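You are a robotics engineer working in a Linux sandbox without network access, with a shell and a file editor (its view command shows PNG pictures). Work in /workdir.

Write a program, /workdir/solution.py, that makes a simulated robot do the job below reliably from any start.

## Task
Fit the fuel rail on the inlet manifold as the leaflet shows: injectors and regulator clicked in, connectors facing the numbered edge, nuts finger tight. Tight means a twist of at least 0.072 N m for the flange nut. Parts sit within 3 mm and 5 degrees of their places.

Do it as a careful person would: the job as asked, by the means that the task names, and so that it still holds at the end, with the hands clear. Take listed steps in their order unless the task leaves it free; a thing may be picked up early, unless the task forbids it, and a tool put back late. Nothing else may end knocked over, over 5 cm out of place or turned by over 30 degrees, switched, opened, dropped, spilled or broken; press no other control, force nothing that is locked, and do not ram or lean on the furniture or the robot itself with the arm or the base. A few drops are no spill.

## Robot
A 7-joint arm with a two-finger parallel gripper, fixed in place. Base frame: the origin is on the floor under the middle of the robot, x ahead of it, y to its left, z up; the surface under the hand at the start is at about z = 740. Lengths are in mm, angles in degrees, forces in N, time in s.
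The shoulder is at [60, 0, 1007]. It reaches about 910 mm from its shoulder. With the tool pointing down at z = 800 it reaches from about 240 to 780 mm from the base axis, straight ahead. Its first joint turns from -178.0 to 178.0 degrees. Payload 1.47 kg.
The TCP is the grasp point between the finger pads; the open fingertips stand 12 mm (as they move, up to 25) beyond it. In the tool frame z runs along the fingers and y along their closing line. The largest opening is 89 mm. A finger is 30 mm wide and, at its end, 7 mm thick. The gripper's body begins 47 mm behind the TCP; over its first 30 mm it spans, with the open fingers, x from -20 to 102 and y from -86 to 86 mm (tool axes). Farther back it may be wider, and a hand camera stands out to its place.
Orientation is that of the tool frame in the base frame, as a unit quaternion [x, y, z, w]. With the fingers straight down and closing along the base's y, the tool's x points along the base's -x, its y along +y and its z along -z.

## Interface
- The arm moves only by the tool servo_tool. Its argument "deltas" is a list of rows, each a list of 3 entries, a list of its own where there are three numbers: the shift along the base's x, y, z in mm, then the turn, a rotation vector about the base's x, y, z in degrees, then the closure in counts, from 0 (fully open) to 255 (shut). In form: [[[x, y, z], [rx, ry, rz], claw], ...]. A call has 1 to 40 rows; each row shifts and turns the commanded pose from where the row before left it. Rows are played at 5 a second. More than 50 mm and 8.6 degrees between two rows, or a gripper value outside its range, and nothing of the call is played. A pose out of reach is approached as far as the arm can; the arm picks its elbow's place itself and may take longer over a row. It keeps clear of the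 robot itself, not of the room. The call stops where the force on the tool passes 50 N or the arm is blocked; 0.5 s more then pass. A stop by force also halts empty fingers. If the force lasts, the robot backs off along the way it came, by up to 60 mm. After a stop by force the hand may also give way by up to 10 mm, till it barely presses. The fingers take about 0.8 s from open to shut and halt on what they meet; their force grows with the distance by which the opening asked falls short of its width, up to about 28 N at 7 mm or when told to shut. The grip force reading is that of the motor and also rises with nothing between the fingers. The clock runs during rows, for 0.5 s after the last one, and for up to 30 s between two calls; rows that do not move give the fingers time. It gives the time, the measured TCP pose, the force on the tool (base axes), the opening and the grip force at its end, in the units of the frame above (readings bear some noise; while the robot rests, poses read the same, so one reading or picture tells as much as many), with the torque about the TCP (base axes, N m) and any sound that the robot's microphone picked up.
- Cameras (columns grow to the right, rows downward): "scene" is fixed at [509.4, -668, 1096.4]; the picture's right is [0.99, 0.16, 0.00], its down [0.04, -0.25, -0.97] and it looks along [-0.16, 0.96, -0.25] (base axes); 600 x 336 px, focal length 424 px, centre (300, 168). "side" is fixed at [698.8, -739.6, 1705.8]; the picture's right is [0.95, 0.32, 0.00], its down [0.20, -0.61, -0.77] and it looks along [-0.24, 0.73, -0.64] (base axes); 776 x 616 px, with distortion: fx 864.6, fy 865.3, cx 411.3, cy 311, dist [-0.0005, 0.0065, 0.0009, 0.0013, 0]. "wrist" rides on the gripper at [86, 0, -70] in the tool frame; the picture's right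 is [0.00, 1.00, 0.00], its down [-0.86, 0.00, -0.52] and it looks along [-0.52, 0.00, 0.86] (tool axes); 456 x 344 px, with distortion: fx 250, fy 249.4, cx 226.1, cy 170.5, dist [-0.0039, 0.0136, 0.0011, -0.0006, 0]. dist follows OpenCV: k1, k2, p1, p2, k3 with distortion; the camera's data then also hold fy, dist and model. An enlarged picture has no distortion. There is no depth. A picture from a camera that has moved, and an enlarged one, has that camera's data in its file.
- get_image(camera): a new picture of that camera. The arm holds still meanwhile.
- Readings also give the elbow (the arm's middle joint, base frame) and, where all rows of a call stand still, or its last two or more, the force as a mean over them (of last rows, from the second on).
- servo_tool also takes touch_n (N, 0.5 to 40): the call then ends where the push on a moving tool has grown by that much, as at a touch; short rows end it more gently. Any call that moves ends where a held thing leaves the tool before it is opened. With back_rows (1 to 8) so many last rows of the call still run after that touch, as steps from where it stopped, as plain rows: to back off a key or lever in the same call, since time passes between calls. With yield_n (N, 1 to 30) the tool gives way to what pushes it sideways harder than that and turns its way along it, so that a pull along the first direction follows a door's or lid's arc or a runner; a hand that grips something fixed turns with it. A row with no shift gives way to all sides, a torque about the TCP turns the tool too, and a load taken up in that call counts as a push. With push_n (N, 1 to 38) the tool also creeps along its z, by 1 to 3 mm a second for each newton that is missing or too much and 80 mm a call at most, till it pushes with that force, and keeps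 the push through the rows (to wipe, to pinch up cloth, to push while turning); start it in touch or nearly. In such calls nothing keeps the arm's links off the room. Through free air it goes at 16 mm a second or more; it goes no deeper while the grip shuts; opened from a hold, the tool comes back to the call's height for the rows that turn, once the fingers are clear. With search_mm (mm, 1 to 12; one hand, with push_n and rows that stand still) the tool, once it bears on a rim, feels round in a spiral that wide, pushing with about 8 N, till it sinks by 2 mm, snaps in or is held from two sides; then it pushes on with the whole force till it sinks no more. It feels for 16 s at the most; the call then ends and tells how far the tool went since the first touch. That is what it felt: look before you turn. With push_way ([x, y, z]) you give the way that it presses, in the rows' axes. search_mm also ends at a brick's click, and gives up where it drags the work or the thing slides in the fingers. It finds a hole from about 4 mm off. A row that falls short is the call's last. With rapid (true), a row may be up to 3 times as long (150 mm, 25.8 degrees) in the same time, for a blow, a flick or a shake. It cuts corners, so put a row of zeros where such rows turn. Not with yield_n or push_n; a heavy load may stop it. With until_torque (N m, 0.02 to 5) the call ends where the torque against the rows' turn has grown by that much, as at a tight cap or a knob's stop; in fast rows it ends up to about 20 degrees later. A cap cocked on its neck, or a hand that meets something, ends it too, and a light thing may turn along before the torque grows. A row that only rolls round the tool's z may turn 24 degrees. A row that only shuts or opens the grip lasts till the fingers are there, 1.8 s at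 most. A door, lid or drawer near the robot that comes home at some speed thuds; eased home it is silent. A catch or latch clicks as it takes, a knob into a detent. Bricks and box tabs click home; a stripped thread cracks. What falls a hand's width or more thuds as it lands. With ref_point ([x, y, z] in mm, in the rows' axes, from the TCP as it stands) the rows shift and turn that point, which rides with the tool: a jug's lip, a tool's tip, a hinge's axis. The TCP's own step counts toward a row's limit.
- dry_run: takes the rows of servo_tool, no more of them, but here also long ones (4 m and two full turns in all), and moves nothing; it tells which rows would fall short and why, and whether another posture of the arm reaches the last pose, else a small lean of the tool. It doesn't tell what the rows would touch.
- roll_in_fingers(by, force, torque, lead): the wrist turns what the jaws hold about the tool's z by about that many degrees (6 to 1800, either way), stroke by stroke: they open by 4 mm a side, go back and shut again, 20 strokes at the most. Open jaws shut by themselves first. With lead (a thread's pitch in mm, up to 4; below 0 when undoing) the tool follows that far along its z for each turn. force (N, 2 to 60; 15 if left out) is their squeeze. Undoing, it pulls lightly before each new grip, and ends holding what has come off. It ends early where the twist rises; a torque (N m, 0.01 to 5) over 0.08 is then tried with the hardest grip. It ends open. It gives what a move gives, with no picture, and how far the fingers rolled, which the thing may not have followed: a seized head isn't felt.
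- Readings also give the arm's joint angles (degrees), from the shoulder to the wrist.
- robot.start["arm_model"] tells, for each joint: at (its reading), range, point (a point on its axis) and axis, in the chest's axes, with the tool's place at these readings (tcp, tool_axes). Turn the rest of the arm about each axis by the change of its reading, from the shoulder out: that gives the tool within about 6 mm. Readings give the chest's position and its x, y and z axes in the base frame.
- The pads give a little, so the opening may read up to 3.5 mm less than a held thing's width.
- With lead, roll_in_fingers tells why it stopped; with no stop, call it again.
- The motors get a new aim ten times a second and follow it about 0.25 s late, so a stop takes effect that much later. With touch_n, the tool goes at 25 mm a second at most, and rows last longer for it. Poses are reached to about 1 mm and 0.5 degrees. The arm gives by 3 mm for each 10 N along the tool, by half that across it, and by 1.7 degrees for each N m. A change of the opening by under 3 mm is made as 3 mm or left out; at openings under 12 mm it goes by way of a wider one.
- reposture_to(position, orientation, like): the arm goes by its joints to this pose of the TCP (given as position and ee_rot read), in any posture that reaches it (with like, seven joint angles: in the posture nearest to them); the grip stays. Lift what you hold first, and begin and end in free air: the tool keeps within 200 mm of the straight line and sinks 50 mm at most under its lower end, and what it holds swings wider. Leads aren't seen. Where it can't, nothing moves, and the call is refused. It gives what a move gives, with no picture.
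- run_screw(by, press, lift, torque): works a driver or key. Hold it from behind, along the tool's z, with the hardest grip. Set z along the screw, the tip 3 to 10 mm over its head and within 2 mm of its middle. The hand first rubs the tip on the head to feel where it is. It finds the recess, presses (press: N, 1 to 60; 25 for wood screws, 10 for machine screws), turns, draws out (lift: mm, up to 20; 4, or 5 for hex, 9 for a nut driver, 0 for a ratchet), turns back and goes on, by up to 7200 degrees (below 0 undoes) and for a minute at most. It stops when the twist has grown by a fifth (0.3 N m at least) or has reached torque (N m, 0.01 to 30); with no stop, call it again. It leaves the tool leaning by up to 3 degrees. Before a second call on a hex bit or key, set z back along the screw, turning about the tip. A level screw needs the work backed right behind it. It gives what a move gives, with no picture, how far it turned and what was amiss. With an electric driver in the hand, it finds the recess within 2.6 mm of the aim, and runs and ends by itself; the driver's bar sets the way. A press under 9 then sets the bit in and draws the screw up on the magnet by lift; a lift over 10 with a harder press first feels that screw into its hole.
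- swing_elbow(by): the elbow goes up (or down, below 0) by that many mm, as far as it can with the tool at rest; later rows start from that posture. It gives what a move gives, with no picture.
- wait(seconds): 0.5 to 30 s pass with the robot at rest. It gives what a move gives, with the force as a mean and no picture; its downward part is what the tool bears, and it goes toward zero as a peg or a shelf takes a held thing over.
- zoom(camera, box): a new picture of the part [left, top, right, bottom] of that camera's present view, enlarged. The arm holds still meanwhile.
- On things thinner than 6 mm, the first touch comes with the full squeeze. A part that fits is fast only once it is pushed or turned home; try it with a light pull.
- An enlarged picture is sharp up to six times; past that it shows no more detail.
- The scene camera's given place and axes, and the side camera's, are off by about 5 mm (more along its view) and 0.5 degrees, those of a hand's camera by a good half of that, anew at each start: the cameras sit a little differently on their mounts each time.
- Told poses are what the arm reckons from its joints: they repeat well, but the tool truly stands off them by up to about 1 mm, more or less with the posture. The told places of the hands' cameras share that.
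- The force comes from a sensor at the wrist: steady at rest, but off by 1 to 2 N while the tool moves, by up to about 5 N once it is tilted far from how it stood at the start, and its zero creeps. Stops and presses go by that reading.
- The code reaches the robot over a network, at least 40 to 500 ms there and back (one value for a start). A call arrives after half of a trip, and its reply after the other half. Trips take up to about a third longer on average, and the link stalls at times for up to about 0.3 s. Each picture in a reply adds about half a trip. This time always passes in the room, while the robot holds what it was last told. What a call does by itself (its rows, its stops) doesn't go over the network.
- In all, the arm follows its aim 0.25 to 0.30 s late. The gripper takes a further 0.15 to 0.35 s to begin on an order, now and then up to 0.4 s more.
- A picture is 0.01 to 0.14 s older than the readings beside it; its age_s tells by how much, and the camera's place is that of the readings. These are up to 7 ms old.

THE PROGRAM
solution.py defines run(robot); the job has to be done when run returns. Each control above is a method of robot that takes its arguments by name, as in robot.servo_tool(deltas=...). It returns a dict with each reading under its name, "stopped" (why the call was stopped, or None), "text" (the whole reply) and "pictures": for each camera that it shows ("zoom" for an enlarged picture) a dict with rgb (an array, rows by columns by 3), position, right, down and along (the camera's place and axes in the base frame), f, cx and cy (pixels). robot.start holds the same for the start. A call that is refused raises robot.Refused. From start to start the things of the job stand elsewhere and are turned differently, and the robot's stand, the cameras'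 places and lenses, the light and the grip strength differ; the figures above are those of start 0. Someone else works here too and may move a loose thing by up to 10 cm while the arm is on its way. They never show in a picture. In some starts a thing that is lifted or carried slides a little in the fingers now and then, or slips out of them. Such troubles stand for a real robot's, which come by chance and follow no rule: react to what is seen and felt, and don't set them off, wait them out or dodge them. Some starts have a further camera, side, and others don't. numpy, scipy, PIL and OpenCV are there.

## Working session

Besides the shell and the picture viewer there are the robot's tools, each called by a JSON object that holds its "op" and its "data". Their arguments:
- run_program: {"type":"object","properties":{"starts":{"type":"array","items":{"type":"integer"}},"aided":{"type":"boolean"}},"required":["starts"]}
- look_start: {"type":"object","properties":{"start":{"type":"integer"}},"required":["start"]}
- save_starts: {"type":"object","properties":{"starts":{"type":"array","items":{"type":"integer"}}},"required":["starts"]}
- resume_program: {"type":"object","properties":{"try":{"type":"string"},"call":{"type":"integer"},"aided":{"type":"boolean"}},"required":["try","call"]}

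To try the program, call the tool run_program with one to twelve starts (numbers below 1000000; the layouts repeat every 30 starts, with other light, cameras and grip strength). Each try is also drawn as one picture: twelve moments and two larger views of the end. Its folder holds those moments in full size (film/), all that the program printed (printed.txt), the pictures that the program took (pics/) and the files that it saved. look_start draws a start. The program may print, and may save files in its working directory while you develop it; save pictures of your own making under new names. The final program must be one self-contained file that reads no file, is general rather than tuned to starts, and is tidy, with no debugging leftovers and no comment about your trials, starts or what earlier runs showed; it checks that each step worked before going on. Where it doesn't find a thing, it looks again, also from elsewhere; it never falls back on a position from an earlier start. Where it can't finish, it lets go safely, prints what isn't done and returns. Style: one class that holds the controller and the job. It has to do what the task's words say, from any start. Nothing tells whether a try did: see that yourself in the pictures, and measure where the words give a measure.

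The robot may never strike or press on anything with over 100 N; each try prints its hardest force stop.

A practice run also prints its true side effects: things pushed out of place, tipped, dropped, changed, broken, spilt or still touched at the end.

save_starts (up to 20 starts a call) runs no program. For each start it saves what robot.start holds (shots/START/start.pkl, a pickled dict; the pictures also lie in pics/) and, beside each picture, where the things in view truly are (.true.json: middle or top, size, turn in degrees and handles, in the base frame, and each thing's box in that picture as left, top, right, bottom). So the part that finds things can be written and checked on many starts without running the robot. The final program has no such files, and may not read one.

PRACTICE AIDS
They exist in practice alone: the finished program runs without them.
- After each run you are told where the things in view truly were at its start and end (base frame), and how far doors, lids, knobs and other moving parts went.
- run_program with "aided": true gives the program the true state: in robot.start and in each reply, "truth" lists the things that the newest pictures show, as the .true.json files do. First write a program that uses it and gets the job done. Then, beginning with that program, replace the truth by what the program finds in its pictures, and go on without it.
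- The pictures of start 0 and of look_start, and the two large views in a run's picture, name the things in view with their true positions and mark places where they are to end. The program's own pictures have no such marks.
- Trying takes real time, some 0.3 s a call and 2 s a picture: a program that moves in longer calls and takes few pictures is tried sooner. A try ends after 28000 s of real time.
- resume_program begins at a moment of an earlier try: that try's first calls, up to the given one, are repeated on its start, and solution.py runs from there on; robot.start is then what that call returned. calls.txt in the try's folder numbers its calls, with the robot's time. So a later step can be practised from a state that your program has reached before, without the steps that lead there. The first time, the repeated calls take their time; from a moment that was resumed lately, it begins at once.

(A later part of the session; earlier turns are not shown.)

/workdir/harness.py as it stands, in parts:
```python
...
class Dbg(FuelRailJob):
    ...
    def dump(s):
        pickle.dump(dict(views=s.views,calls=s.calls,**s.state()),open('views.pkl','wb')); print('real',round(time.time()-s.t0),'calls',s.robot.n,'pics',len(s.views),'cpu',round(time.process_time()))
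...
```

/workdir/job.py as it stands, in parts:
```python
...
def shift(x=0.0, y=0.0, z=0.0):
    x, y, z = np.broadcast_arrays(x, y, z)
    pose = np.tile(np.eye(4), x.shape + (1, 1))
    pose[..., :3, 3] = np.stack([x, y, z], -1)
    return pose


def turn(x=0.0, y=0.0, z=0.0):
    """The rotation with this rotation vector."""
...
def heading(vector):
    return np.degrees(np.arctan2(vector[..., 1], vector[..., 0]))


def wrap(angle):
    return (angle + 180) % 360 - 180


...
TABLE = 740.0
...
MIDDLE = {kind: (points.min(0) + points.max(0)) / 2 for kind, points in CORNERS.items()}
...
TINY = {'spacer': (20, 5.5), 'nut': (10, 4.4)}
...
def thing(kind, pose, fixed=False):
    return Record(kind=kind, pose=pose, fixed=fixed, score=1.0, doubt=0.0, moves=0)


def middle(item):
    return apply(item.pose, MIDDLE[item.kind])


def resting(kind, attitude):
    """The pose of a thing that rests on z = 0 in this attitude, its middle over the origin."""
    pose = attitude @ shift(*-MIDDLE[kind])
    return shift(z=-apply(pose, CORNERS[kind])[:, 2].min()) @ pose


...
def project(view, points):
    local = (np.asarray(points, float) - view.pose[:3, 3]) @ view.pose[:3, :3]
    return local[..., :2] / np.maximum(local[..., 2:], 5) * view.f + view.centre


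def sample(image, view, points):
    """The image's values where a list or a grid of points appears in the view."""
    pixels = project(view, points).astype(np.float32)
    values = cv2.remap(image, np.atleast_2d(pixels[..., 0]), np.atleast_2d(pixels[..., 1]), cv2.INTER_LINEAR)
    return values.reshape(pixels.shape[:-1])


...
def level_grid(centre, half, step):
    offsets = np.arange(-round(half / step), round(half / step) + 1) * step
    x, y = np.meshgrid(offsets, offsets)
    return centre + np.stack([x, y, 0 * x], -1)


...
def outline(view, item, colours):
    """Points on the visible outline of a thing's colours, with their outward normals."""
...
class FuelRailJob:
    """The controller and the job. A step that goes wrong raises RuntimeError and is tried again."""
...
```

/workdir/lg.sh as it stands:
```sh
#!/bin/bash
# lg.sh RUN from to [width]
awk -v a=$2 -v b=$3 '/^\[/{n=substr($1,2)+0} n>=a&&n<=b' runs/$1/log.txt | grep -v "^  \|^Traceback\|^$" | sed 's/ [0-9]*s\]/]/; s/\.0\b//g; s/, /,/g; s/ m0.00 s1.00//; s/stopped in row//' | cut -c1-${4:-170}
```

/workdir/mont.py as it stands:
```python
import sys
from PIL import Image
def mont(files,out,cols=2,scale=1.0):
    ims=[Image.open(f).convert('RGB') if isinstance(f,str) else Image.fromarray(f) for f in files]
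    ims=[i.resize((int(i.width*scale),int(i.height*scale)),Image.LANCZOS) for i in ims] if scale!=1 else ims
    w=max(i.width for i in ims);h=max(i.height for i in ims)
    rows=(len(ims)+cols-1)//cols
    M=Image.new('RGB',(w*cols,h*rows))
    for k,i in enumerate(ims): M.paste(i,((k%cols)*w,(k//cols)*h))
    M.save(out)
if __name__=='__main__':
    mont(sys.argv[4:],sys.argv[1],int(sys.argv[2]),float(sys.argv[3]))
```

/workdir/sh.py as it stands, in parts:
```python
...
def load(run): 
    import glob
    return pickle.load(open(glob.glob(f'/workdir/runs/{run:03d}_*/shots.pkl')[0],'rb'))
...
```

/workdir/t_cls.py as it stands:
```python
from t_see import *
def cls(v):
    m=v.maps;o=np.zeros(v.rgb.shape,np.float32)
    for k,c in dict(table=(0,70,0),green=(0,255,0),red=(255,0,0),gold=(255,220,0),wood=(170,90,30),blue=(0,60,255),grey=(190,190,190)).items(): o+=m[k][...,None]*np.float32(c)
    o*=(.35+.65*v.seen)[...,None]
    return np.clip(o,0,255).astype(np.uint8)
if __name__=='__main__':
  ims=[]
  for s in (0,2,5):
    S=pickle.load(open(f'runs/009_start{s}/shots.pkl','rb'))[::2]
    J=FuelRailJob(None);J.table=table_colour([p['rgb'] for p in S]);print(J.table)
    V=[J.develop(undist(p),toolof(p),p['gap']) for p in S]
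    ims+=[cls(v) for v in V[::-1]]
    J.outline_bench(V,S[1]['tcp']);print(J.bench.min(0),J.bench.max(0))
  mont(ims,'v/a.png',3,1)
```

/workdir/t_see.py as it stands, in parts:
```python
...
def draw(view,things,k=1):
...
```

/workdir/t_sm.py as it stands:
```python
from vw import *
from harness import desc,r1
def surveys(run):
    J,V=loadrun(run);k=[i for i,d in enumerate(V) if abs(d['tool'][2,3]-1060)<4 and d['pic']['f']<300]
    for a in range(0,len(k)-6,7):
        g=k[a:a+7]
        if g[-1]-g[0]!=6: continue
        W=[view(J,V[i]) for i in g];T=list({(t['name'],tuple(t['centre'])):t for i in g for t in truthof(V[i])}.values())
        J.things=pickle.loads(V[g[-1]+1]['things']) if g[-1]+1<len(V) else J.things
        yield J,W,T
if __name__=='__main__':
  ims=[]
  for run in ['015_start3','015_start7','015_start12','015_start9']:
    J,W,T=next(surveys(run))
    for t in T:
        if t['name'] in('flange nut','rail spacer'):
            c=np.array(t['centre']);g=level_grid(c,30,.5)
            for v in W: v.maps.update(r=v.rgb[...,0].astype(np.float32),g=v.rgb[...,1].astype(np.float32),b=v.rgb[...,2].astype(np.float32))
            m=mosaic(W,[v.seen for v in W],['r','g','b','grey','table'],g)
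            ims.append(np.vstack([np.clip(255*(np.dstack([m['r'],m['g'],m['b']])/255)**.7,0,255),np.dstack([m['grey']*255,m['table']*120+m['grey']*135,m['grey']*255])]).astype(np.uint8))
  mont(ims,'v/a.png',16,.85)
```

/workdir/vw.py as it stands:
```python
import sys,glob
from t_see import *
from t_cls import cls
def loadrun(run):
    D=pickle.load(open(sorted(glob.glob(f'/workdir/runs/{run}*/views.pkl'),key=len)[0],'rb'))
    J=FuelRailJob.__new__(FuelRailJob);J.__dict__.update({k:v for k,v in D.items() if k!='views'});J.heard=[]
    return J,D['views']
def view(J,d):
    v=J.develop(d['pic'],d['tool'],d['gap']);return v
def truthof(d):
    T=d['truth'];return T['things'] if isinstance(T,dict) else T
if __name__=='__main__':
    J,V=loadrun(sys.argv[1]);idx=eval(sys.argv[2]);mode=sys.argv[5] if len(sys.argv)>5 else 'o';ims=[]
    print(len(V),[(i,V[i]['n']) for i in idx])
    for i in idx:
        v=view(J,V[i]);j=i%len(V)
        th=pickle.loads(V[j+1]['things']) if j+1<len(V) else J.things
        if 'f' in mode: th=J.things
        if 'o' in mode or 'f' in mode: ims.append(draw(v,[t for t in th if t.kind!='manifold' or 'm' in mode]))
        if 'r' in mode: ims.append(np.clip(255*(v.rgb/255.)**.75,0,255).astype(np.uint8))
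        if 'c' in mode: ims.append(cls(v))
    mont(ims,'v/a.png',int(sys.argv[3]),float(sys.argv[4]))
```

```bash
cd /workdir; ./lg.sh 021_start7 1100 1900 170 | head -220
```

```text
[1103] take nut gap 15.1 w 16.4 cost 26.6 z [-0.49,-0.08,-0.87] err [-0.1,-0.3,0.3]
[1108] put_down [-0.4,0.2,-1.2]
[1108] Trying again: the nut does not come to lie where it can be taken.
[1128] survey inj1 reg301(40) reg5 spa423(23) nut328(36) spa530(40) spa292(41) nut414(42)
[1128] >> fit_nut [-96.5,32.2,133.5]
[1133]   nut 0.92 0.08 [-2.7  1.7  4.4]
[1135] find_ring [-0.2,-1,0]
[1140] examine True nut@[338.2,411.1,747.7] ax[-0.99,-0.05,-0.14] yaw2.8 T[0.8,-0.1,-1.7] y89 t90
[1140]   plan 58.6 True
[1147] take nut gap 15.1 w 16.4 cost 31 z [0.5,0.02,-0.87] err [-1.1,0.4,0.7]
[1152] put_down [0.1,-0.1,-2.3]
[1157] examine True nut@[341.4,391.6,747.7] ax[0.6,0.79,-0.14] yaw-127.5 T[0.6,-0.6,-1.7] y142 t90
[1157]   plan 57.5 True
[1162] take nut gap 14.9 w 16.4 cost 26.3 z [-0.3,-0.4,-0.87] err [-0.1,-0.3,-0]
[1167] put_down [0.4,-0,-1]
[1172] examine True nut@[347.6,408.6,745] ax[0,0,1] yaw0 T[0.4,-0.6,0] y-60 t0
[1172]   plan 10.5 False
[1178] take nut gap 14.9 w 13.8 cost 8.8 z [0,0,-1] err [0.3,-0.2,-0]
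[1181]   ins [ 0.9 -0.1  0.4] [0.  0.1 0. ] [-0.2,-0.5,0.5]
[1188]   nut 0.18 0.7 [ 0.2 -0.9  8.4]
[1193]   rolled 1686 None [-0.3 -0.1 -3.9]
[1194]   rolled 962 None [ 0.5  0.4 -5.8]
[1195]    ! the twist at the wrist rose to the torque asked for None [] [553,46.4,885.8] F [-1,-0.4,0.2] gap 21.1
[1195]   rolled 644 the twist at the wrist rose to the torque asked for [-0.2 -0.1 -4.6]
[1197]    !  3: the torque grew by the amount asked; the c None [] [553,46.4,885.8] F [-0.9,-0.3,0.4] gap 13.2
[1197]   tight  3: the torque grew by the amount asked; the commanded pose is now the measured one 13.2 [0.04,-0.12,-0.05]
[1204]   nut 0.06 0.86 [-0.5 -1.1  1.4]
[1204] >> fit_nut [96.5,32.2,133.5]
[1209]   nut 0.98 0.15 [ 2.3 -2.9  4.9]
[1211] find_ring [-0.3,-0.3,0]
[1217] examine False nut@[505.7,-181.1,745] ax[0,0,1] yaw0 T[47.3,227.1,119] y-171 t0
[1225] examine False spacer@[402.2,553.9,750] ax[0,0,1] yaw0 T[150.8,-507.9,93] y154 t180
[1231] examine False spacer@[280.7,-253.1,750] ax[0,0,1] yaw0 T[271.3,107.1,93] y128 t180
[1236] examine False nut@[507.2,-88.1,745] ax[0,0,1] yaw0 T[45.8,134.1,119] y-171 t0
[1236] Trying again: no nut can be taken.
[1257] survey inj1 reg1 reg5 nut251(37) nut545(38) nut162(40) spa513(40)
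[1257] >> fit_nut [96.5,32.2,133.5]
[1262]   nut 0.97 0.19 [-3.9  1.2 -4.5]
[1264] find_ring [-0,-0.2,0]
[1269] examine True nut@[507.7,-185.2,755.7] ax[0.99,0.03,-0.14] yaw-178.3 T[45.3,231.2,108.3] y-171 t0
[1274] examine False nut@[753.2,552.4,745] ax[0,0,1] yaw0 T[-200.2,-506.4,119] y-171 t0
[1280] examine True nut@[508.1,-90.8,755.7] ax[0.99,0.06,-0.14] yaw-176.7 T[44.9,136.8,108.3] y-171 t0
[1285] examine False spacer@[483.2,553.9,750] ax[0,0,1] yaw0 T[69.8,-507.9,93] y154 t180
[1285] Trying again: no nut can be taken.
[1305] survey inj1 reg0 reg5 nut67(25) nut275(31) spa78(31) spa264(35)
[1305] >> fit_nut [96.5,32.2,133.5]
[1310]   nut 1 0.17 [-3.1 -1.8  3.5]
[1312] find_ring [0.4,-0.1,0]
[1317] examine False nut@[589.7,-10.1,745] ax[0,0,1] yaw0 T[-36.7,56.1,119] y-171 t0
[1322] examine True spacer@[579.7,-237.3,770.5] ax[1,0.01,-0] yaw-166.4 T[-27.7,91.3,72.5] y128 t180
[1327] examine False spacer@[597.2,109.9,750] ax[0,0,1] yaw0 T[-44.2,-63.9,93] y154 t180
[1332] examine False spacer@[288.2,-151.1,750] ax[0,0,1] yaw0 T[263.8,5.1,93] y128 t180
[1332] Trying again: no nut can be taken.
[1352] survey inj1 reg0 reg2(40) spa274(33) spa543(37) spa548(38) nut93(40)
[1352] >> fit_nut [96.5,32.2,133.5]
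[1357]   nut 0.99 0.1 [ 2.6 -2.8  4.8]
[1359] find_ring [-0.5,-0,0]
[1366] examine False spacer@[292.7,-40.1,750] ax[0,0,1] yaw0 T[260.3,86.1,93] y154 t180
[1373] examine False spacer@[724.7,-661.1,750] ax[0,0,1] yaw0 T[-172.7,515.1,93] y128 t180
[1378] examine False spacer@[276.2,-619.1,750] ax[0,0,1] yaw0 T[275.8,473.1,93] y128 t180
[1383] examine False nut@[586.7,132.4,745] ax[0,0,1] yaw0 T[-33.7,-86.4,119] y-171 t0
[1383] Trying again: no nut can be taken.
[1404] survey inj976(40) reg696 reg3 spa276(44) spa73(44) spa372(44) nut95(46)
[1404] >> fit_nut [96.5,32.2,133.5]
[1411]   nut 1 0.07 [-0.6 -3.5  1.7]
[1414] find_ring [0.4,0.1,0]
[1421] examine False nut@[292.7,-536.6,745] ax[0,0,1] yaw0 T[74.3,58.6,1] y139 t90
[1427] examine False spacer@[286.7,118.9,750] ax[0,0,1] yaw0 T[266.3,-72.9,93] y154 t180
[1432] examine False spacer@[604.7,-5.6,750] ax[0,0,1] yaw0 T[-51.7,51.6,93] y154 t180
[1439] examine True nut@[367.1,-477.1,747.7] ax[-0.23,-0.96,-0.14] yaw76.5 T[-0.1,-0.9,-1.7] y139 t90
[1439]   plan 57.7 True
[1445] take nut gap 15.1 w 16.4 cost 26.7 z [0.12,0.49,-0.87] err [0,-0.3,-0.3]
[1450] put_down [-0,0.7,-1.6]
[1455] examine True nut@[376.6,-430.3,745] ax[0,0,1] yaw0 T[0.4,-0.7,0] y59 t0
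[1455]   plan 9.9 False
[1460] take nut gap 14.9 w 13.8 cost 8.2 z [0,0,-1] err [0.1,-0.5,0.5]
[1462]    !  9: the held thing left the tool; the commande thud [] [462,-236.1,904.9] F [-1.2,0.3,0] gap 0
[1462] Trying again: the nut slipped.
[1481] survey inj2 reg1 reg9 nut2 spa52(31) spa96(41) spa567(41)
[1481] >> fit_nut [96.5,32.2,133.5]
[1486]   nut 0.99 0.15 [ 2.  -3.2  3.6]
[1488] find_ring [-0.4,-0.2,0]
[1493] examine True nut@[453.4,-282.4,745] ax[0,0,1] yaw0 T[0.6,-0.6,0] y16 t0
[1493]   plan 10.8 False
[1498] take nut gap 14.4 w 13.8 cost 9.1 z [0,0,-1] err [-0.7,0.5,-0.3]
[1501]   ins [ 0.9 -0.4 -0.2] [ 0.1  0.1 -0.1] [-1.3,-0.2,0.6]
[1508]   nut 0 0.69 [0.1 0.  8. ]
[1513]   rolled 1666 None [-1.  -0.5 -5.1]
[1514]   rolled 756 None [-0.5 -0.4 -6.1]
[1515]    ! the twist at the wrist rose to the torque asked for None [] [553.2,-145.8,884.7] F [-1,0.3,0.7] gap 23.3
[1515]   rolled 525 the twist at the wrist rose to the torque asked for [ 0.1 -0.2 -5.3]
[1517]    !  2: the torque grew by the amount asked; the c None [] [553.2,-145.8,884.7] F [-0.6,0.3,0.6] gap 13.2
[1517]   tight  2: the torque grew by the amount asked; the commanded pose is now the measured one 13.2 [-0.06,-0.11,-0.05]
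[1524]   nut 0 0.87 [0.1 0.  1.2]
[1524] >> fit_regulator
[1526] find_ring [0.3,1.3,0]
[1533] standing regulator@[601.1,-379.1,782.3] ax[0,-0,1] yaw7 m0.00 s0.62 T[0.9,-1.9,-0.3] y7 t95
[1538] standing regulator@[601.1,-379.2,782.3] ax[0,-0,1] yaw7.5 m0.00 s0.63 T[0.9,-1.8,-0.3] y7 t95
[1544] take regulator gap 42 w 42 cost 1.9 z [-0,0,-1] err [0.3,0.5,0.3]
[1547]   ins [ 1.  -0.2  0.5] [-0.1 -0.1  0.1] [-0.9,0.2,1]
[1548]   press False [ 1.7 -0.2 -1.7] [ 0.1 -0.9  0.1] [-4.1,2.3,20.8] [0.13,-0.13,-0.01]
[1550]   pull False [0.3 0.4 4.1] [-1,0.5,-0.1]
[1557]   press False [ 5.5 -1.2 -0.3] [ 0.5 -0.8  0.4] [-1.8,2.9,32.7] [0.1,0.03,-0.07]
[1565] standing None T[2.1,-1.5,0.2] y22 t94
[1565] Trying again: the regulator is not in its place.
[1586] survey inj1 reg1 spa518(31) spa533(31) spa77(36)
[1586] >> fit_regulator
[1588] find_ring None
[1593] standing None T[2.4,-0.3,0.2] y22 t94
[1602] standing None T[38,36.3,-20.3] y-64 t123
[1602] Trying again: the holes of the regulator block are not in sight.
[1624] survey inj1 reg0 reg1 nut87(31) spa264(31) spa38(42)
[1624] >> fit_regulator
[1626] find_ring [0.6,1.5,0]
[1633] examine True regulator@[636.7,-344,765.1] ax[0.33,0.3,0.9] yaw50.9 m0.83 s0.65 T[1.3,1,-3.1] y-64 t123
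[1633]   plan 8.4 False
[1640] Trying again: the fingers missed the regulator.
[1659] survey inj1 reg1 reg3 nut56(40) spa51(43) spa299(44)
[1659] >> fit_regulator
[1661] find_ring [0.2,1.1,0]
[1668] examine True regulator@[635.3,-344.4,765.3] ax[0.33,0.37,0.87] yaw50.1 m0.82 s0.62 T[0.7,1.4,-3.3] y-60 t120
[1668]   plan 9.4 False
[1673] take regulator gap 41.5 w 42 cost 7.6 z [-0.12,0.06,-0.99] err [0.3,0.1,-0.3]
[1676]   ins [-0.1 -0.5  1.4] [-0.1 -0.2 -0.2] [-0.2,0.3,1.7]
[1685] standing None T[-1.7,-1.8,-0.3] y121 t90
[1685] Trying again: the regulator does not stand in its block.
[1706] survey inj977(40) reg0 reg5 spa323(34) nut286(42)
[1706] >> fit_regulator
[1708] find_ring [0.4,1.4,0]
[1715] standing None T[-2.2,-1.3,-0.2] y121 t90
[1719] examine True regulator@[601.9,-401.5,782.1] ax[-0.85,-0.53,-0] yaw-58.1 m0.74 s0.67 T[0.1,-0.5,-0.1] y121 t90
[1719]   plan 48.9 True
[1724] take regulator gap 40.8 w 42 cost 3.9 z [-0.05,0.08,-1] err [0.9,0.3,0.8]
[1729] put_down [1,-0.9,0.1]
[1729] Trying again: the holes of the regulator block are not in sight.
[1750] survey inj1 reg0 reg4 spa51(26) nut79(40) spa96(41)
[1750] >> fit_regulator
[1752] find_ring [0.2,1.3,0]
[1759] examine True regulator@[392.3,-370.2,761] ax[-0.85,-0.52,-0] yaw121.2 m0.70 s0.69 T[-0.3,-0.8,-1] y122 t90
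[1759]   plan 17.8 False
[1764] take regulator gap 40.8 w 42 cost 7.8 z [0.6,0.31,-0.74] err [-1,-0.1,-0.2]
[1766]    !  10: the held thing left the tool; the command None [] [433.3,-357.8,824.7] F [-0.9,-0.6,1.1] gap 30
[1766] Trying again: the regulator slipped.
[1785] survey inj1 reg1 reg1 spa525(35) spa535(36) spa466(39)
[1785] >> fit_regulator
[1787] find_ring [0.4,1.6,0]
[1794] examine True regulator@[333.6,-283.6,761.8] ax[-0.93,-0.29,0.22] yaw-162 m0.73 s0.72 T[0.4,-0.4,0.2] y88 t77
[1794]   plan 13.9 False
[1799] take regulator gap 41.5 w 42 cost 7.1 z [0.64,0.2,-0.74] err [-0.3,0,0.3]
[1802]   ins [-0.6 -0.1  1. ] [ 0.1 -0.2 -0. ] [-0.7,0.5,-0.3]
[1811] standing regulator@[602.5,-400,782.3] ax[-0,-0,1] yaw29.5 m0.00 s0.81 T[-0.5,0,-0.3] y-116 t0
[1817] take regulator gap 41.5 w 42 cost 1.9 z [0,0,-1] err [0.5,0.1,0.8]
[1820]   ins [0.4 0.  2.1] [-0.1 -0.1 -0.1] [-0.5,-0.7,-0.4]
[1821]    !  snap [] [522.1,-217.8,903.6] F [-3.3,1.2,20.8] gap 41.5
[1821]   press True [ 0.4 -0.5 -3.2] [-0.1 -0.9 -0.1] [-3.3,1.2,20.8] [0.01,-0.1,-0.09]
[1823]   pull True [0. 0. 0.] [-1.8,-0.4,0.5]
[1830] standing regulator@[521.3,-217.3,891.8] ax[0,-0,1] yaw26.4 m0.00 s0.82 T[-0.3,-0.7,0.2] y-115 t0
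[1830]   off [ 0.3 -0.2  0. ] 0
[1835] All parts are fitted.
```

```bash
cd /workdir; cat t_see.py | head -60; cat t_mess.py; cat t_scan.py; grep -h "standing" runs/01[6-9]*/log.txt runs/02*/log.txt | grep -o "standing [a-z]*@.* s0\.[0-9]* T.*" | awk '{k=substr($2,1,3); for(i=1;i<=NF;i++) if($i ~ /^s0\./) s=substr($i,2); print k, s, $NF}' | sort | uniq -c | awk '{printf "%s:%s:%s x%s; ",$2,$3,$4,$1}'
```

```text
import pickle,sys,time,numpy as np,cv2
from job import *
from mont import mont
def undist(p):
    if 'dist' not in p: return p
    K=np.array([[p['f'],0,p['cx']],[0,p['fy'],p['cy']],[0,0,1]]);K2=K.copy();K2[1,1]=p['f']
    q=dict(p);q['rgb']=cv2.undistort(p['rgb'],K,np.array(p['dist']),None,K2);return q
def toolof(p):
    T=np.eye(4);T[:3,:3]=p['R'];T[:3,3]=p['tcp'];return T
def draw(view,things,k=1):
    im=cv2.resize(view.rgb,None,fx=k,fy=k,interpolation=cv2.INTER_CUBIC); im=np.clip(255*(im/255.)**.75,0,255).astype(np.uint8)
    for t in things:
        for s in SHAPES[t.kind]:
            P=apply(t.pose,s.corners)
            if apply(inv(view.pose),P)[:,2].min()<10: continue
            uv=(project(view,P)+.5)*k-.5
            cv2.polylines(im,[cv2.convexHull(np.int32(uv*8))],True,(255,0,255) if t.kind=='nut' else (255,255,0),1,cv2.LINE_AA,3)
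    return im
NAMES={'injector':'fuel injector','rail':'fuel rail','regulator':'pressure regulator','nut':'flange nut','spacer':'rail spacer','leaflet':'fuel rail leaflet'}
def terr(t,T):
    c=apply(t.pose,(CORNERS[t.kind].min(0)+CORNERS[t.kind].max(0))/2)
    L=[x for x in T if x['name']==NAMES.get(t.kind,t.kind)]
    return min([norm(c[:2]-x['centre'][:2]) for x in L],default=-1)
if __name__=='__main__':
  ims=[]
  for s in eval(sys.argv[1]):
    S=pickle.load(open(f'runs/009_start{s}/shots.pkl','rb'))[::2]
    T=sum([p['truth']['things'] if isinstance(p['truth'],dict) else p['truth'] for p in S],[])
    J=FuelRailJob(None);J.table=table_colour([p['rgb'] for p in S])
    V=[J.develop(undist(p),toolof(p),p['gap']) for p in S]
    c=S[1]['tcp'];J.outline_bench(V,c)
    print('start',s)
    for kind in LOOKS:
        t0=time.time();F=J.search(kind,V,c,700)
        print('  ',kind,f'{time.time()-t0:.1f}s',[(round(t.match,2),round(t.score,2),round(float(terr(t,T))))+((round(float(t.shade),2),) if kind in ('nut','spacer') else ()) for t in F])
        F=F[:LOOKS[kind].count]
        if kind=='manifold': F[0].fixed=True
        if kind!='spacer': J.things+=F
    ims+=[draw(v,J.things) for v in V[::-1]]
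  mont(ims,'v/a.png',3,1.2)
from vw import *
import re
def data(run):
    J,V=loadrun(run)
    for i,t in re.findall(r'DATA (\d+) (.*)',open(f'runs/{run}/log.txt').read()):
        yield J,[V[int(i)],V[int(i)+1]],eval(t)
RUNS=['020_start0','020_start3','020_start7','020_start12']
if __name__=='__main__':
    ims=[]
    for run in RUNS:
        for J,D,t in data(run):
            if t['name'] in('flange nut','rail spacer') and (t['tilt'] or t['centre'][2]>752) or t['name']=='flange nut' and run[-2:]=='t0':
                ims+=[np.clip(255*(d['pic']['rgb']/255.)**.75,0,255).astype(np.uint8)[43:-43,100:-100] for d in D]
    print(len(ims));mont(ims,'v/a.png',8,.7)
from t_sm import *
for run in sys.argv[1:]:
    for n,(J,W,T) in enumerate(surveys(run)):
        if n not in (0,1): continue
        J.things=[t for t in J.things if t.fixed and t.kind in('manifold','leaflet')];J.mirages=[];t0=time.time()
        J.scan(W,J.manifold.pose[:3,3])
        def e(t):
            c=middle(t);return min([norm(c[:2]-x['centre'][:2]) for x in T if x['name'] in('flange nut','rail spacer')],default=-1) if t.kind in TINY else terr(t,T)
        print(run,n,' '.join(f'{t.kind[:3]}{e(t):.0f}'+(f'({t.doubt:.0f})' if t.doubt>1 else '')+('!' if t.kind=='rail' and t.pose[2,2]<.9 else '') for t in J.things if not t.fixed),f'{time.time()-t0:.0f}s',flush=True)
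inj:0.75:t0 x1; inj:0.79:t0 x1; inj:0.80:t0 x2; inj:0.81:t0 x3; inj:0.83:t0 x6; inj:0.84:t0 x7; inj:0.85:t0 x11; inj:0.86:t0 x16; inj:0.87:t0 x17; inj:0.88:t0 x7; inj:0.89:t0 x5; inj:0.90:t0 x5; inj:0.91:t0 x1; reg:0.62:t95 x1; reg:0.63:t95 x1; reg:0.76:t0 x1; reg:0.78:t0 x2; reg:0.80:t0 x1; reg:0.81:t0 x2; reg:0.82:t0 x1; reg:0.84:t0 x1; 
```

```bash
cd /workdir; cat > t_a.py <<'E'
from vw import *
ims=[]
for run,ns in (('021_start7',[481]),('021_start12',[453,487,589])):
    J,V=loadrun(run)
    for n in ns:
        D=[d for d in V if d['n']<=n][-2:]
        for d in D:
            v=view(J,d); ims.append(np.clip(255*(v.rgb/255.)**.75,0,255).astype(np.uint8)); ims.append(cls(v))
        print(run,n,[(t['name'],t['centre'],t['yaw'],t['tilt']) for t in truthof(D[-1])])
mont(ims,'v/a.png',4,0.6)
E
python3 t_a.py
```

```text
021_start7 481 [('fuel rail', [369.0, -98.0, 762.0], -56.0, 0), ('rail spacer', [361.0, -410.0, 749.0], 146.0, 90), ('rail spacer', [493.0, 289.0, 771.0], -40.0, 90), ('fuel injector', [513.0, -2.0, 806.0], -89.0, 0), ('fuel injector', [513.0, 94.0, 806.0], -90.0, 0), ('fuel injector', [513.0, -194.0, 806.0], -90.0, 0), ('fuel injector', [513.0, -98.0, 806.0], -89.0, 0), ('pressure regulator', [602.0, -381.0, 782.0], 7.0, 95), ('flange nut', [415.0, 461.0, 745.0], 115.0, 180), ('flange nut', [372.0, -480.0, 746.0], 165.0, 90), ('regulator block', [600.0, -380.0, 751.0], -90.0, 0)]
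021_start12 453 [('fuel rail', [513.0, -421.0, 762.0], 161.0, 0), ('rail spacer', [275.0, -461.0, 749.0], -17.0, 90), ('rail spacer', [501.0, -257.0, 758.0], 116.0, 0), ('fuel injector', [463.0, -2.0, 805.0], -90.0, 0), ('fuel injector', [463.0, -98.0, 806.0], -90.0, 0), ('fuel injector', [463.0, -194.0, 806.0], -90.0, 0), ('fuel injector', [463.0, 94.0, 806.0], -89.0, 0), ('pressure regulator', [526.0, -336.0, 782.0], -79.0, 96), ('flange nut', [377.0, -484.0, 745.0], -3.0, 180), ('flange nut', [312.0, -323.0, 745.0], -105.0, 180), ('regulator block', [526.0, -333.0, 751.0], -66.0, 0)]
021_start12 487 [('fuel rail', [513.0, -421.0, 762.0], 161.0, 0), ('rail spacer', [275.0, -461.0, 749.0], -17.0, 90), ('rail spacer', [501.0, -257.0, 758.0], 116.0, 0), ('fuel injector', [463.0, -2.0, 805.0], -90.0, 0), ('fuel injector', [463.0, -98.0, 806.0], -90.0, 0), ('fuel injector', [463.0, -194.0, 806.0], -90.0, 0), ('fuel injector', [463.0, 94.0, 806.0], -89.0, 0), ('pressure regulator', [526.0, -336.0, 782.0], -79.0, 96), ('flange nut', [377.0, -484.0, 745.0], -3.0, 180), ('flange nut', [312.0, -323.0, 745.0], -105.0, 180), ('regulator block', [526.0, -333.0, 751.0], -66.0, 0)]
021_start12 589 [('fuel rail', [513.0, -421.0, 762.0], 161.0, 0), ('rail spacer', [268.0, -464.0, 749.0], -19.0, 90), ('rail spacer', [503.0, 47.0, 843.0], -156.0, 0), ('fuel injector', [463.0, -2.0, 805.0], -90.0, 0), ('fuel injector', [463.0, -98.0, 806.0], -90.0, 0), ('fuel injector', [463.0, -194.0, 806.0], -90.0, 0), ('fuel injector', [463.0, 94.0, 806.0], -89.0, 0), ('pressure regulator', [526.0, -336.0, 782.0], -79.0, 96), ('flange nut', [377.0, -484.0, 745.0], -3.0, 180), ('flange nut', [312.0, -323.0, 745.0], -105.0, 180), ('regulator block', [526.0, -333.0, 751.0], -66.0, 0)]
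```

View /workdir/v/a.png

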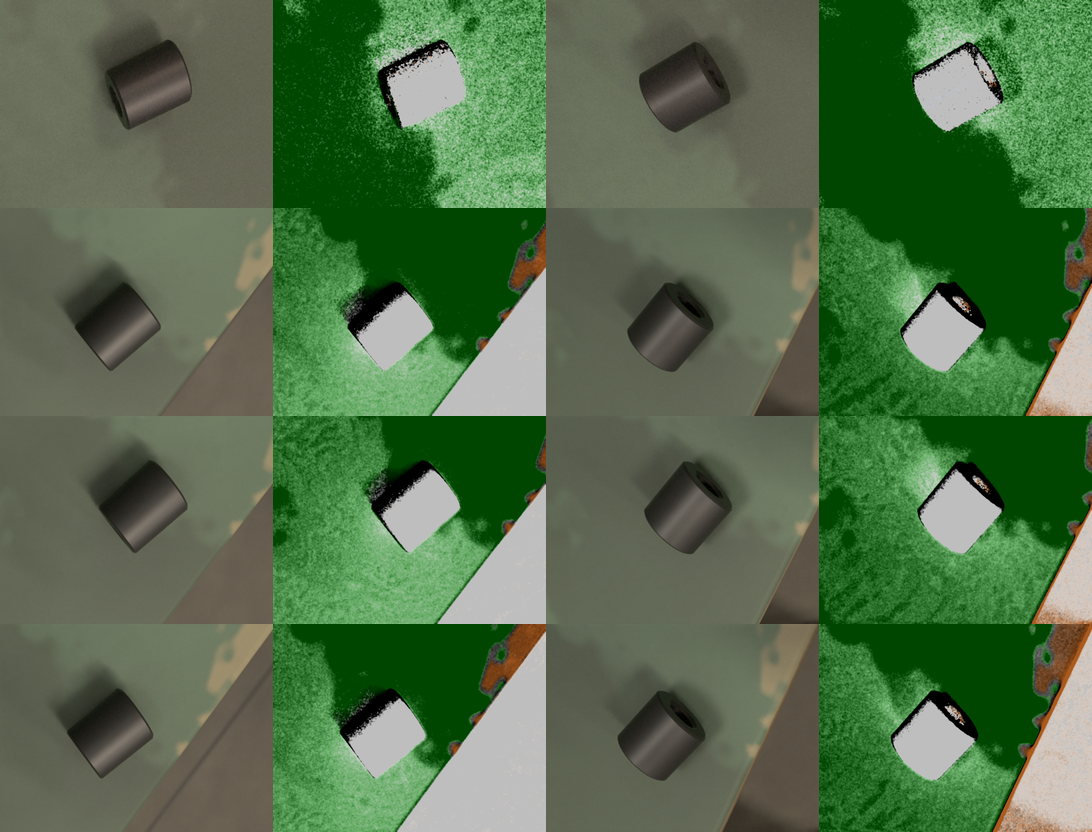

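```bash
cd /workdir; cp job.py job_v4.py; cat > t_edge_data.py <<'E'
from vw import *
import re,os
out=[]
for run in sorted(os.listdir('runs')):
    if run[:3]<'018' or not os.path.exists(f'runs/{run}/views.pkl'): continue
    txt=open(f'runs/{run}/log.txt').read()
    J,V=loadrun(run); items=[]
    for n,ok,c in re.findall(r'\[(\d+) \d+s\] examine (\w+) (?:spacer|nut)@(\[.*?\])',txt):
        D=[d for d in V if d['n']<=int(n)][-2:]; items.append((int(n),D,np.array(eval(c))))
    for i,t in re.findall(r'DATA (\d+) (.*)',txt):
        t=eval(t)
        if t['name'] in('flange nut','rail spacer'): items.append((V[int(i)]['n'],[V[int(i)],V[int(i)+1]],np.array(t['centre'])+[4,-5,0]))
    for n,D,c in items:
        if not D[-1]['truth']: continue
        T=[t for d in D for t in truthof(d) if t['name'] in('flange nut','rail spacer') and norm(c[:2]-t['centre'][:2])<20]
        out.append(dict(run=run,n=n,D=D,c=c,t=T[0] if T else None,mount=J.mount,table=J.table,bench=J.bench))
pickle.dump(out,open('v/tiny.pkl','wb'))
from collections import Counter
print(len(out),Counter((o['t']['name'],o['t']['tilt'],round(o['t']['centre'][2])) if o['t'] else None for o in out))
E
python3 t_edge_data.py
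```

```text
214 Counter({None: 88, ('flange nut', 180, 745): 37, ('flange nut', 0, 745): 31, ('rail spacer', 0, 750): 26, ('rail spacer', 90, 749): 12, ('flange nut', 90, 746): 8, ('rail spacer', 180, 750): 4, ('rail spacer', 0, 758): 3, ('flange nut', 90, 747): 3, ('rail spacer', 0, 772): 1, ('rail spacer', 90, 771): 1})
```

```bash
cd /workdir; cat > t_edge.py <<'E'
from vw import *
import job
def edge_field(view, mm):
    image = cv2.GaussianBlur(np.log(view.maps['light'] + 10), (0, 0), 0.3 / mm)
    down, right = np.gradient(image, mm)
    field = (right + 1j * down) ** 2
    field = field / (abs(field) + C ** 2)
    return [cv2.GaussianBlur(np.float32(part), (0, 0), 0.3 / mm) for part in (field.real, field.imag)]
C=float(sys.argv[1]) if len(sys.argv)>1 else .08
def on_side(kind, views, centre, floor):
    fields=[edge_field(v,norm(centre-v.pose[:3,3])/v.f) for v in views]
    best=None
    lying=shift(z={'spacer':9.5,'nut':6.8}[kind])@turn(y=90)@shift(*-MIDDLE[kind])
    point,yaw=np.array([centre[0],centre[1],floor]),0
    for half,step,yaws in ((20,1,np.arange(0,180 if kind=='spacer' else 360,10)),(1.5,.25,np.arange(-8,9,2))):
        offsets=level_grid(np.zeros(3),half,step).reshape(-1,3)
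        scores=np.zeros((len(yaws),len(offsets)))
        for (row,y),(view,field) in product(enumerate(yaws+yaw),zip(views,fields)):
            for _,points,normals in outline(view,thing(kind,shift(*point)@turn(z=y)@lying),['grey']):
                across=project(view,points+normals/10)-project(view,points)
                angle=2*np.arctan2(across[:,1],across[:,0])
                cos,sin=(sample(f,view,points+offsets[:,None]) for f in field)
                scores[row]+=(cos@np.cos(angle)+sin@np.sin(angle))/len(angle)/len(views)
        row,col=np.unravel_index(scores.argmax(),scores.shape)
        point,yaw=point+offsets[col],yaw+yaws[row]
    item=thing(kind,shift(*point)@turn(z=yaw)@lying);item.score=scores.max()
    return item
if __name__=='__main__':
  O=pickle.load(open('v/tiny.pkl','rb'));J=FuelRailJob.__new__(FuelRailJob);neg=[];up=[]
  for o in O:
    J.mount,J.table=o['mount'],o['table'];W=[view(J,d) for d in o['D']];t=o['t']
    if t and t['tilt']!=90 and len(up)>25: continue
    t0=time.time();R=[(on_side(k,W,o['c'],f),f) for k in TINY for f in (TABLE,TABLE+8,TABLE+21)]
    b,f=max(R,key=lambda r:r[0].score)
    if t and t['tilt']==90: print(o['run'],o['n'],t['name'],t['centre'][2],b.kind,np.round(middle(b)-t['centre'],1),round(wrap(2*(heading(b.pose[:3,2])-t['yaw']))/2),[round(r[0].score,2).item() for r in R],f'{time.time()-t0:.1f}')
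    elif t: up.append(round(b.score.item(),2))
    else: neg.append((round(b.score.item(),2),o['run'][:3]+o['run'][9:],o['n']))
  print(sorted(up)[::-1]);print(sorted(neg)[::-1][:14])
E
python3 t_edge.py
```

```text
Still running in the background as job /tmp/bash_jobs.1000/dbf36358b774 (pid 5597).
```

```bash
sleep 60; cat /tmp/bash_jobs.1000/dbf36358b774/stdout /tmp/bash_jobs.1000/dbf36358b774/stderr; top -bn1 | head -12
```

```text
top - 04:45:11 up  5:12,  0 users,  load average: 1.14, 1.06, 0.72
Tasks: 83 total, 2 running, 81 sleep, 0 d-sleep, 0 stopped, 0 zombie
%Cpu(s): 40.5 us, 14.3 sy,  0.0 ni, 31.0 id,  0.0 wa,  0.0 hi,  0.0 si, 14.3 st 
MiB Mem :   3984.7 total,   3205.1 free,    660.1 used,    350.0 buff/cache     
MiB Swap:      0.0 total,      0.0 free,      0.0 used.   3324.7 avail Mem 

  PID USER      PR  NI    VIRT    RES    SHR S  %CPU  %MEM     TIME+ COMMAND
 5600 agent     20   0  837408 347668  54976 R  93.6   8.5  11:11.39 python3.13
    1 root      10 -10   65944  13532   9960 S   0.0   0.3   1:13.43 process_a+
    2 root      20   0       0      0      0 S   0.0   0.0   0:00.00 kthreadd
    3 root      20   0       0      0      0 S   0.0   0.0   0:00.00 pool_work+
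    4 root       0 -20       0      0      0 I   0.0   0.0   0:00.00 kworker/R+
```

```bash
cd /workdir; kill -- -$(cat /tmp/bash_jobs.1000/dbf36358b774/pid); cat > t_edge.py <<'E'
from vw import *
import job
C=float(sys.argv[1]) if len(sys.argv)>1 else .08
def on_side(kind, views, centre, floor):
    """The pose in which a nut or spacer on its side best explains the edges near a point."""
    lying = resting(kind, turn(y=90))
    step, height = 0.4, floor + lying[2, 3]
    grid = level_grid(np.array([centre[0], centre[1], height]), 36, step)
    size = int(16 / step)
    yaws = np.arange(0, 180 if kind == 'spacer' else 360, 7.5)
    poses = shift(centre[0], centre[1], floor) @ turn(z=yaws) @ lying
    scores = 0
    for view in views:
        image = cv2.GaussianBlur(np.log(sample(view.maps['light'], view, grid) + 10), (0, 0), 0.8)
        down, right = np.gradient(image, step)
        edges = (right + 1j * down) ** 2
        edges = cv2.GaussianBlur(np.float32(np.dstack([edges.real, edges.imag]) / (abs(edges) + C ** 2)[..., None]), (0, 0), 0.8)
        eye, maps = view.pose[:3, 3], []
        for pose in poses:
            template = np.zeros((2 * size + 1, 2 * size + 1, 2), np.float32)
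            for _, points, normals in outline(view, thing(kind, pose), ['grey']):
                points = eye + (points - eye) * (height - eye[2]) / (points[:, 2:] - eye[2])
                columns, rows = np.clip(np.int32(np.round((points - centre)[:, :2].T / step)) + size, 0, 2 * size)
                template[rows, columns] = turn(z=2 * heading(normals))[:, :2, 0] / len(points)
            maps.append(cv2.matchTemplate(edges, template, cv2.TM_CCORR))
        scores += np.array(maps) / len(views)
    best, row, column = np.unravel_index(scores.argmax(), scores.shape)
    item = thing(kind, shift(*(grid[row + size, column + size] - centre)[:2]) @ poses[best])
    item.score = scores.max()
    return item
if __name__=='__main__':
  O=pickle.load(open('v/tiny.pkl','rb'));J=FuelRailJob.__new__(FuelRailJob);neg=[];up=[]
  for o in O:
    t=o['t']
    if (t and t['tilt']!=90 and len(up)>10) or (len(sys.argv)>2 and not(t and t['tilt']==90)): continue
    J.mount,J.table=o['mount'],o['table'];W=[view(J,d) for d in o['D']]
    t0=time.time();R=[(on_side(k,W,o['c'],f),f) for k in TINY for f in (TABLE,TABLE+8,TABLE+21)]
    b,f=max(R,key=lambda r:r[0].score)
    if t and t['tilt']==90: print(o['run'][:3]+o['run'][9:],o['n'],t['name'][-6:],t['centre'][2],b.kind,np.round(middle(b)-t['centre'],1),round(wrap(2*(heading(b.pose[:3,2])-t['yaw']))/2),[round(r[0].score.item(),2) for r in R],f'{time.time()-t0:.1f}',flush=True)
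    elif t: up.append(round(b.score.item(),2))
    else: neg.append((round(b.score.item(),2),o['run'][:3]+o['run'][9:],o['n']))
  print(sorted(up)[::-1]);print(sorted(neg)[::-1][:14])
E
sed -i 's/step, height = 0.4, floor + lying\[2, 3\]/step, height = 0.4, floor + apply(lying, MIDDLE[kind])[2]/' t_edge.py; timeout 400 python3 t_edge.py .08 only
```

```text
0200 161 spacer 749.0 spacer [-0.4 -0.2  0.5] 87 [0.71, 0.38, 0.3, 0.36, 0.31, 0.26] 1.5
02012 172 spacer 749.0 spacer [-1.2 -0.2  0.5] -88 [0.67, 0.4, 0.28, 0.37, 0.36, 0.28] 1.4
0203 190 ge nut 746.0 nut [2.  0.6 2.2] 84 [0.26, 0.27, 0.28, 0.33, 0.25, 0.25] 1.5
0207 155 spacer 749.0 spacer [0.4 1.  0.5] 88 [0.75, 0.39, 0.29, 0.32, 0.35, 0.26] 1.6
0210 540 spacer 749.0 spacer [-0.4 -0.1  0.5] -87 [0.69, 0.43, 0.33, 0.36, 0.34, 0.23] 1.4
0210 771 ge nut 747.0 nut [-1.8  0.1  1.2] -87 [0.26, 0.24, 0.25, 0.42, 0.4, 0.3] 1.5
02112 453 spacer 749.0 spacer [-0.4  0.   0.5] -88 [0.75, 0.41, 0.34, 0.32, 0.28, 0.27] 1.5
02112 487 spacer 749.0 spacer [-0.5 -0.3  0.5] -88 [0.75, 0.43, 0.36, 0.33, 0.29, 0.26] 1.6
02112 589 spacer 749.0 spacer [-0.3  0.3  0.5] 86 [0.74, 0.4, 0.32, 0.31, 0.28, 0.27] 1.6
02112 777 spacer 749.0 spacer [-0.4  0.5  0.5] 86 [0.74, 0.4, 0.32, 0.31, 0.29, 0.26] 1.5
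0217 481 spacer 749.0 spacer [0.3 0.5 0.5] 86 [0.74, 0.37, 0.28, 0.37, 0.33, 0.24] 1.6
0217 581 ge nut 746.0 nut [0.5 0.6 2.2] -90 [0.21, 0.22, 0.26, 0.35, 0.26, 0.25] 1.6
0217 655 ge nut 746.0 nut [0.7 0.7 2.2] -90 [0.22, 0.24, 0.28, 0.35, 0.25, 0.26] 1.6
0217 717 ge nut 746.0 nut [0.2 0.5 2.2] -90 [0.25, 0.26, 0.26, 0.33, 0.28, 0.26] 1.5
0217 722 spacer 749.0 spacer [0.3 0.6 0.5] 86 [0.73, 0.37, 0.3, 0.37, 0.32, 0.3] 1.5
0217 818 spacer 771.0 spacer [-0.5  0.2 -0.5] -88 [0.27, 0.29, 0.71, 0.31, 0.3, 0.33] 1.6
0217 889 ge nut 746.0 nut [0.2 0.3 2.2] -90 [0.25, 0.26, 0.25, 0.33, 0.28, 0.26] 1.6
0217 952 spacer 749.0 spacer [0.9 0.6 0.5] 86 [0.64, 0.39, 0.3, 0.31, 0.36, 0.28] 1.6
0217 971 spacer 749.0 spacer [-0.5  0.8  0.5] -89 [0.75, 0.46, 0.3, 0.36, 0.35, 0.28] 1.5
0217 1082 ge nut 747.0 nut [-0.4  1.   1.2] 89 [0.23, 0.23, 0.31, 0.42, 0.38, 0.29] 1.5
0217 1097 ge nut 747.0 nut [-0.2  1.   1.2] -88 [0.21, 0.22, 0.25, 0.34, 0.27, 0.24] 1.5
0217 1140 ge nut 746.0 nut [-0.4  0.9  2.2] -89 [0.25, 0.24, 0.28, 0.34, 0.24, 0.25] 1.5
0217 1157 ge nut 746.0 nut [-0.2  1.4  2.2] -90 [0.24, 0.23, 0.26, 0.34, 0.28, 0.28] 1.6
0217 1439 ge nut 746.0 nut [0.5 0.5 2.2] -56 [0.27, 0.27, 0.27, 0.32, 0.25, 0.25] 1.6
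[]
[]
```

```bash
cd /workdir; cat > t_a.py <<'E'
from t_edge import *
O=pickle.load(open('v/tiny.pkl','rb'));J=FuelRailJob.__new__(FuelRailJob);ims=[]
for o in O:
    t=o['t']
    if t and t['tilt']==90 and t['name']=='flange nut' and o['n'] in(190,771,581,1082,1157,1439):
        J.mount,J.table=o['mount'],o['table'];W=[view(J,d) for d in o['D']]
        b=on_side('nut',W,o['c'],TABLE)
        for v in W:
            u=np.int32(project(v,middle(b)));im=draw(v,[],2);im2=draw(v,[b],2)
            ims+=[x[max(0,2*u[1]-130):2*u[1]+130,max(0,2*u[0]-130):2*u[0]+130] for x in (im,im2)]
mont(ims,'v/a.png',8,.65)
E
python3 t_a.py
```

```text
(no output)
```

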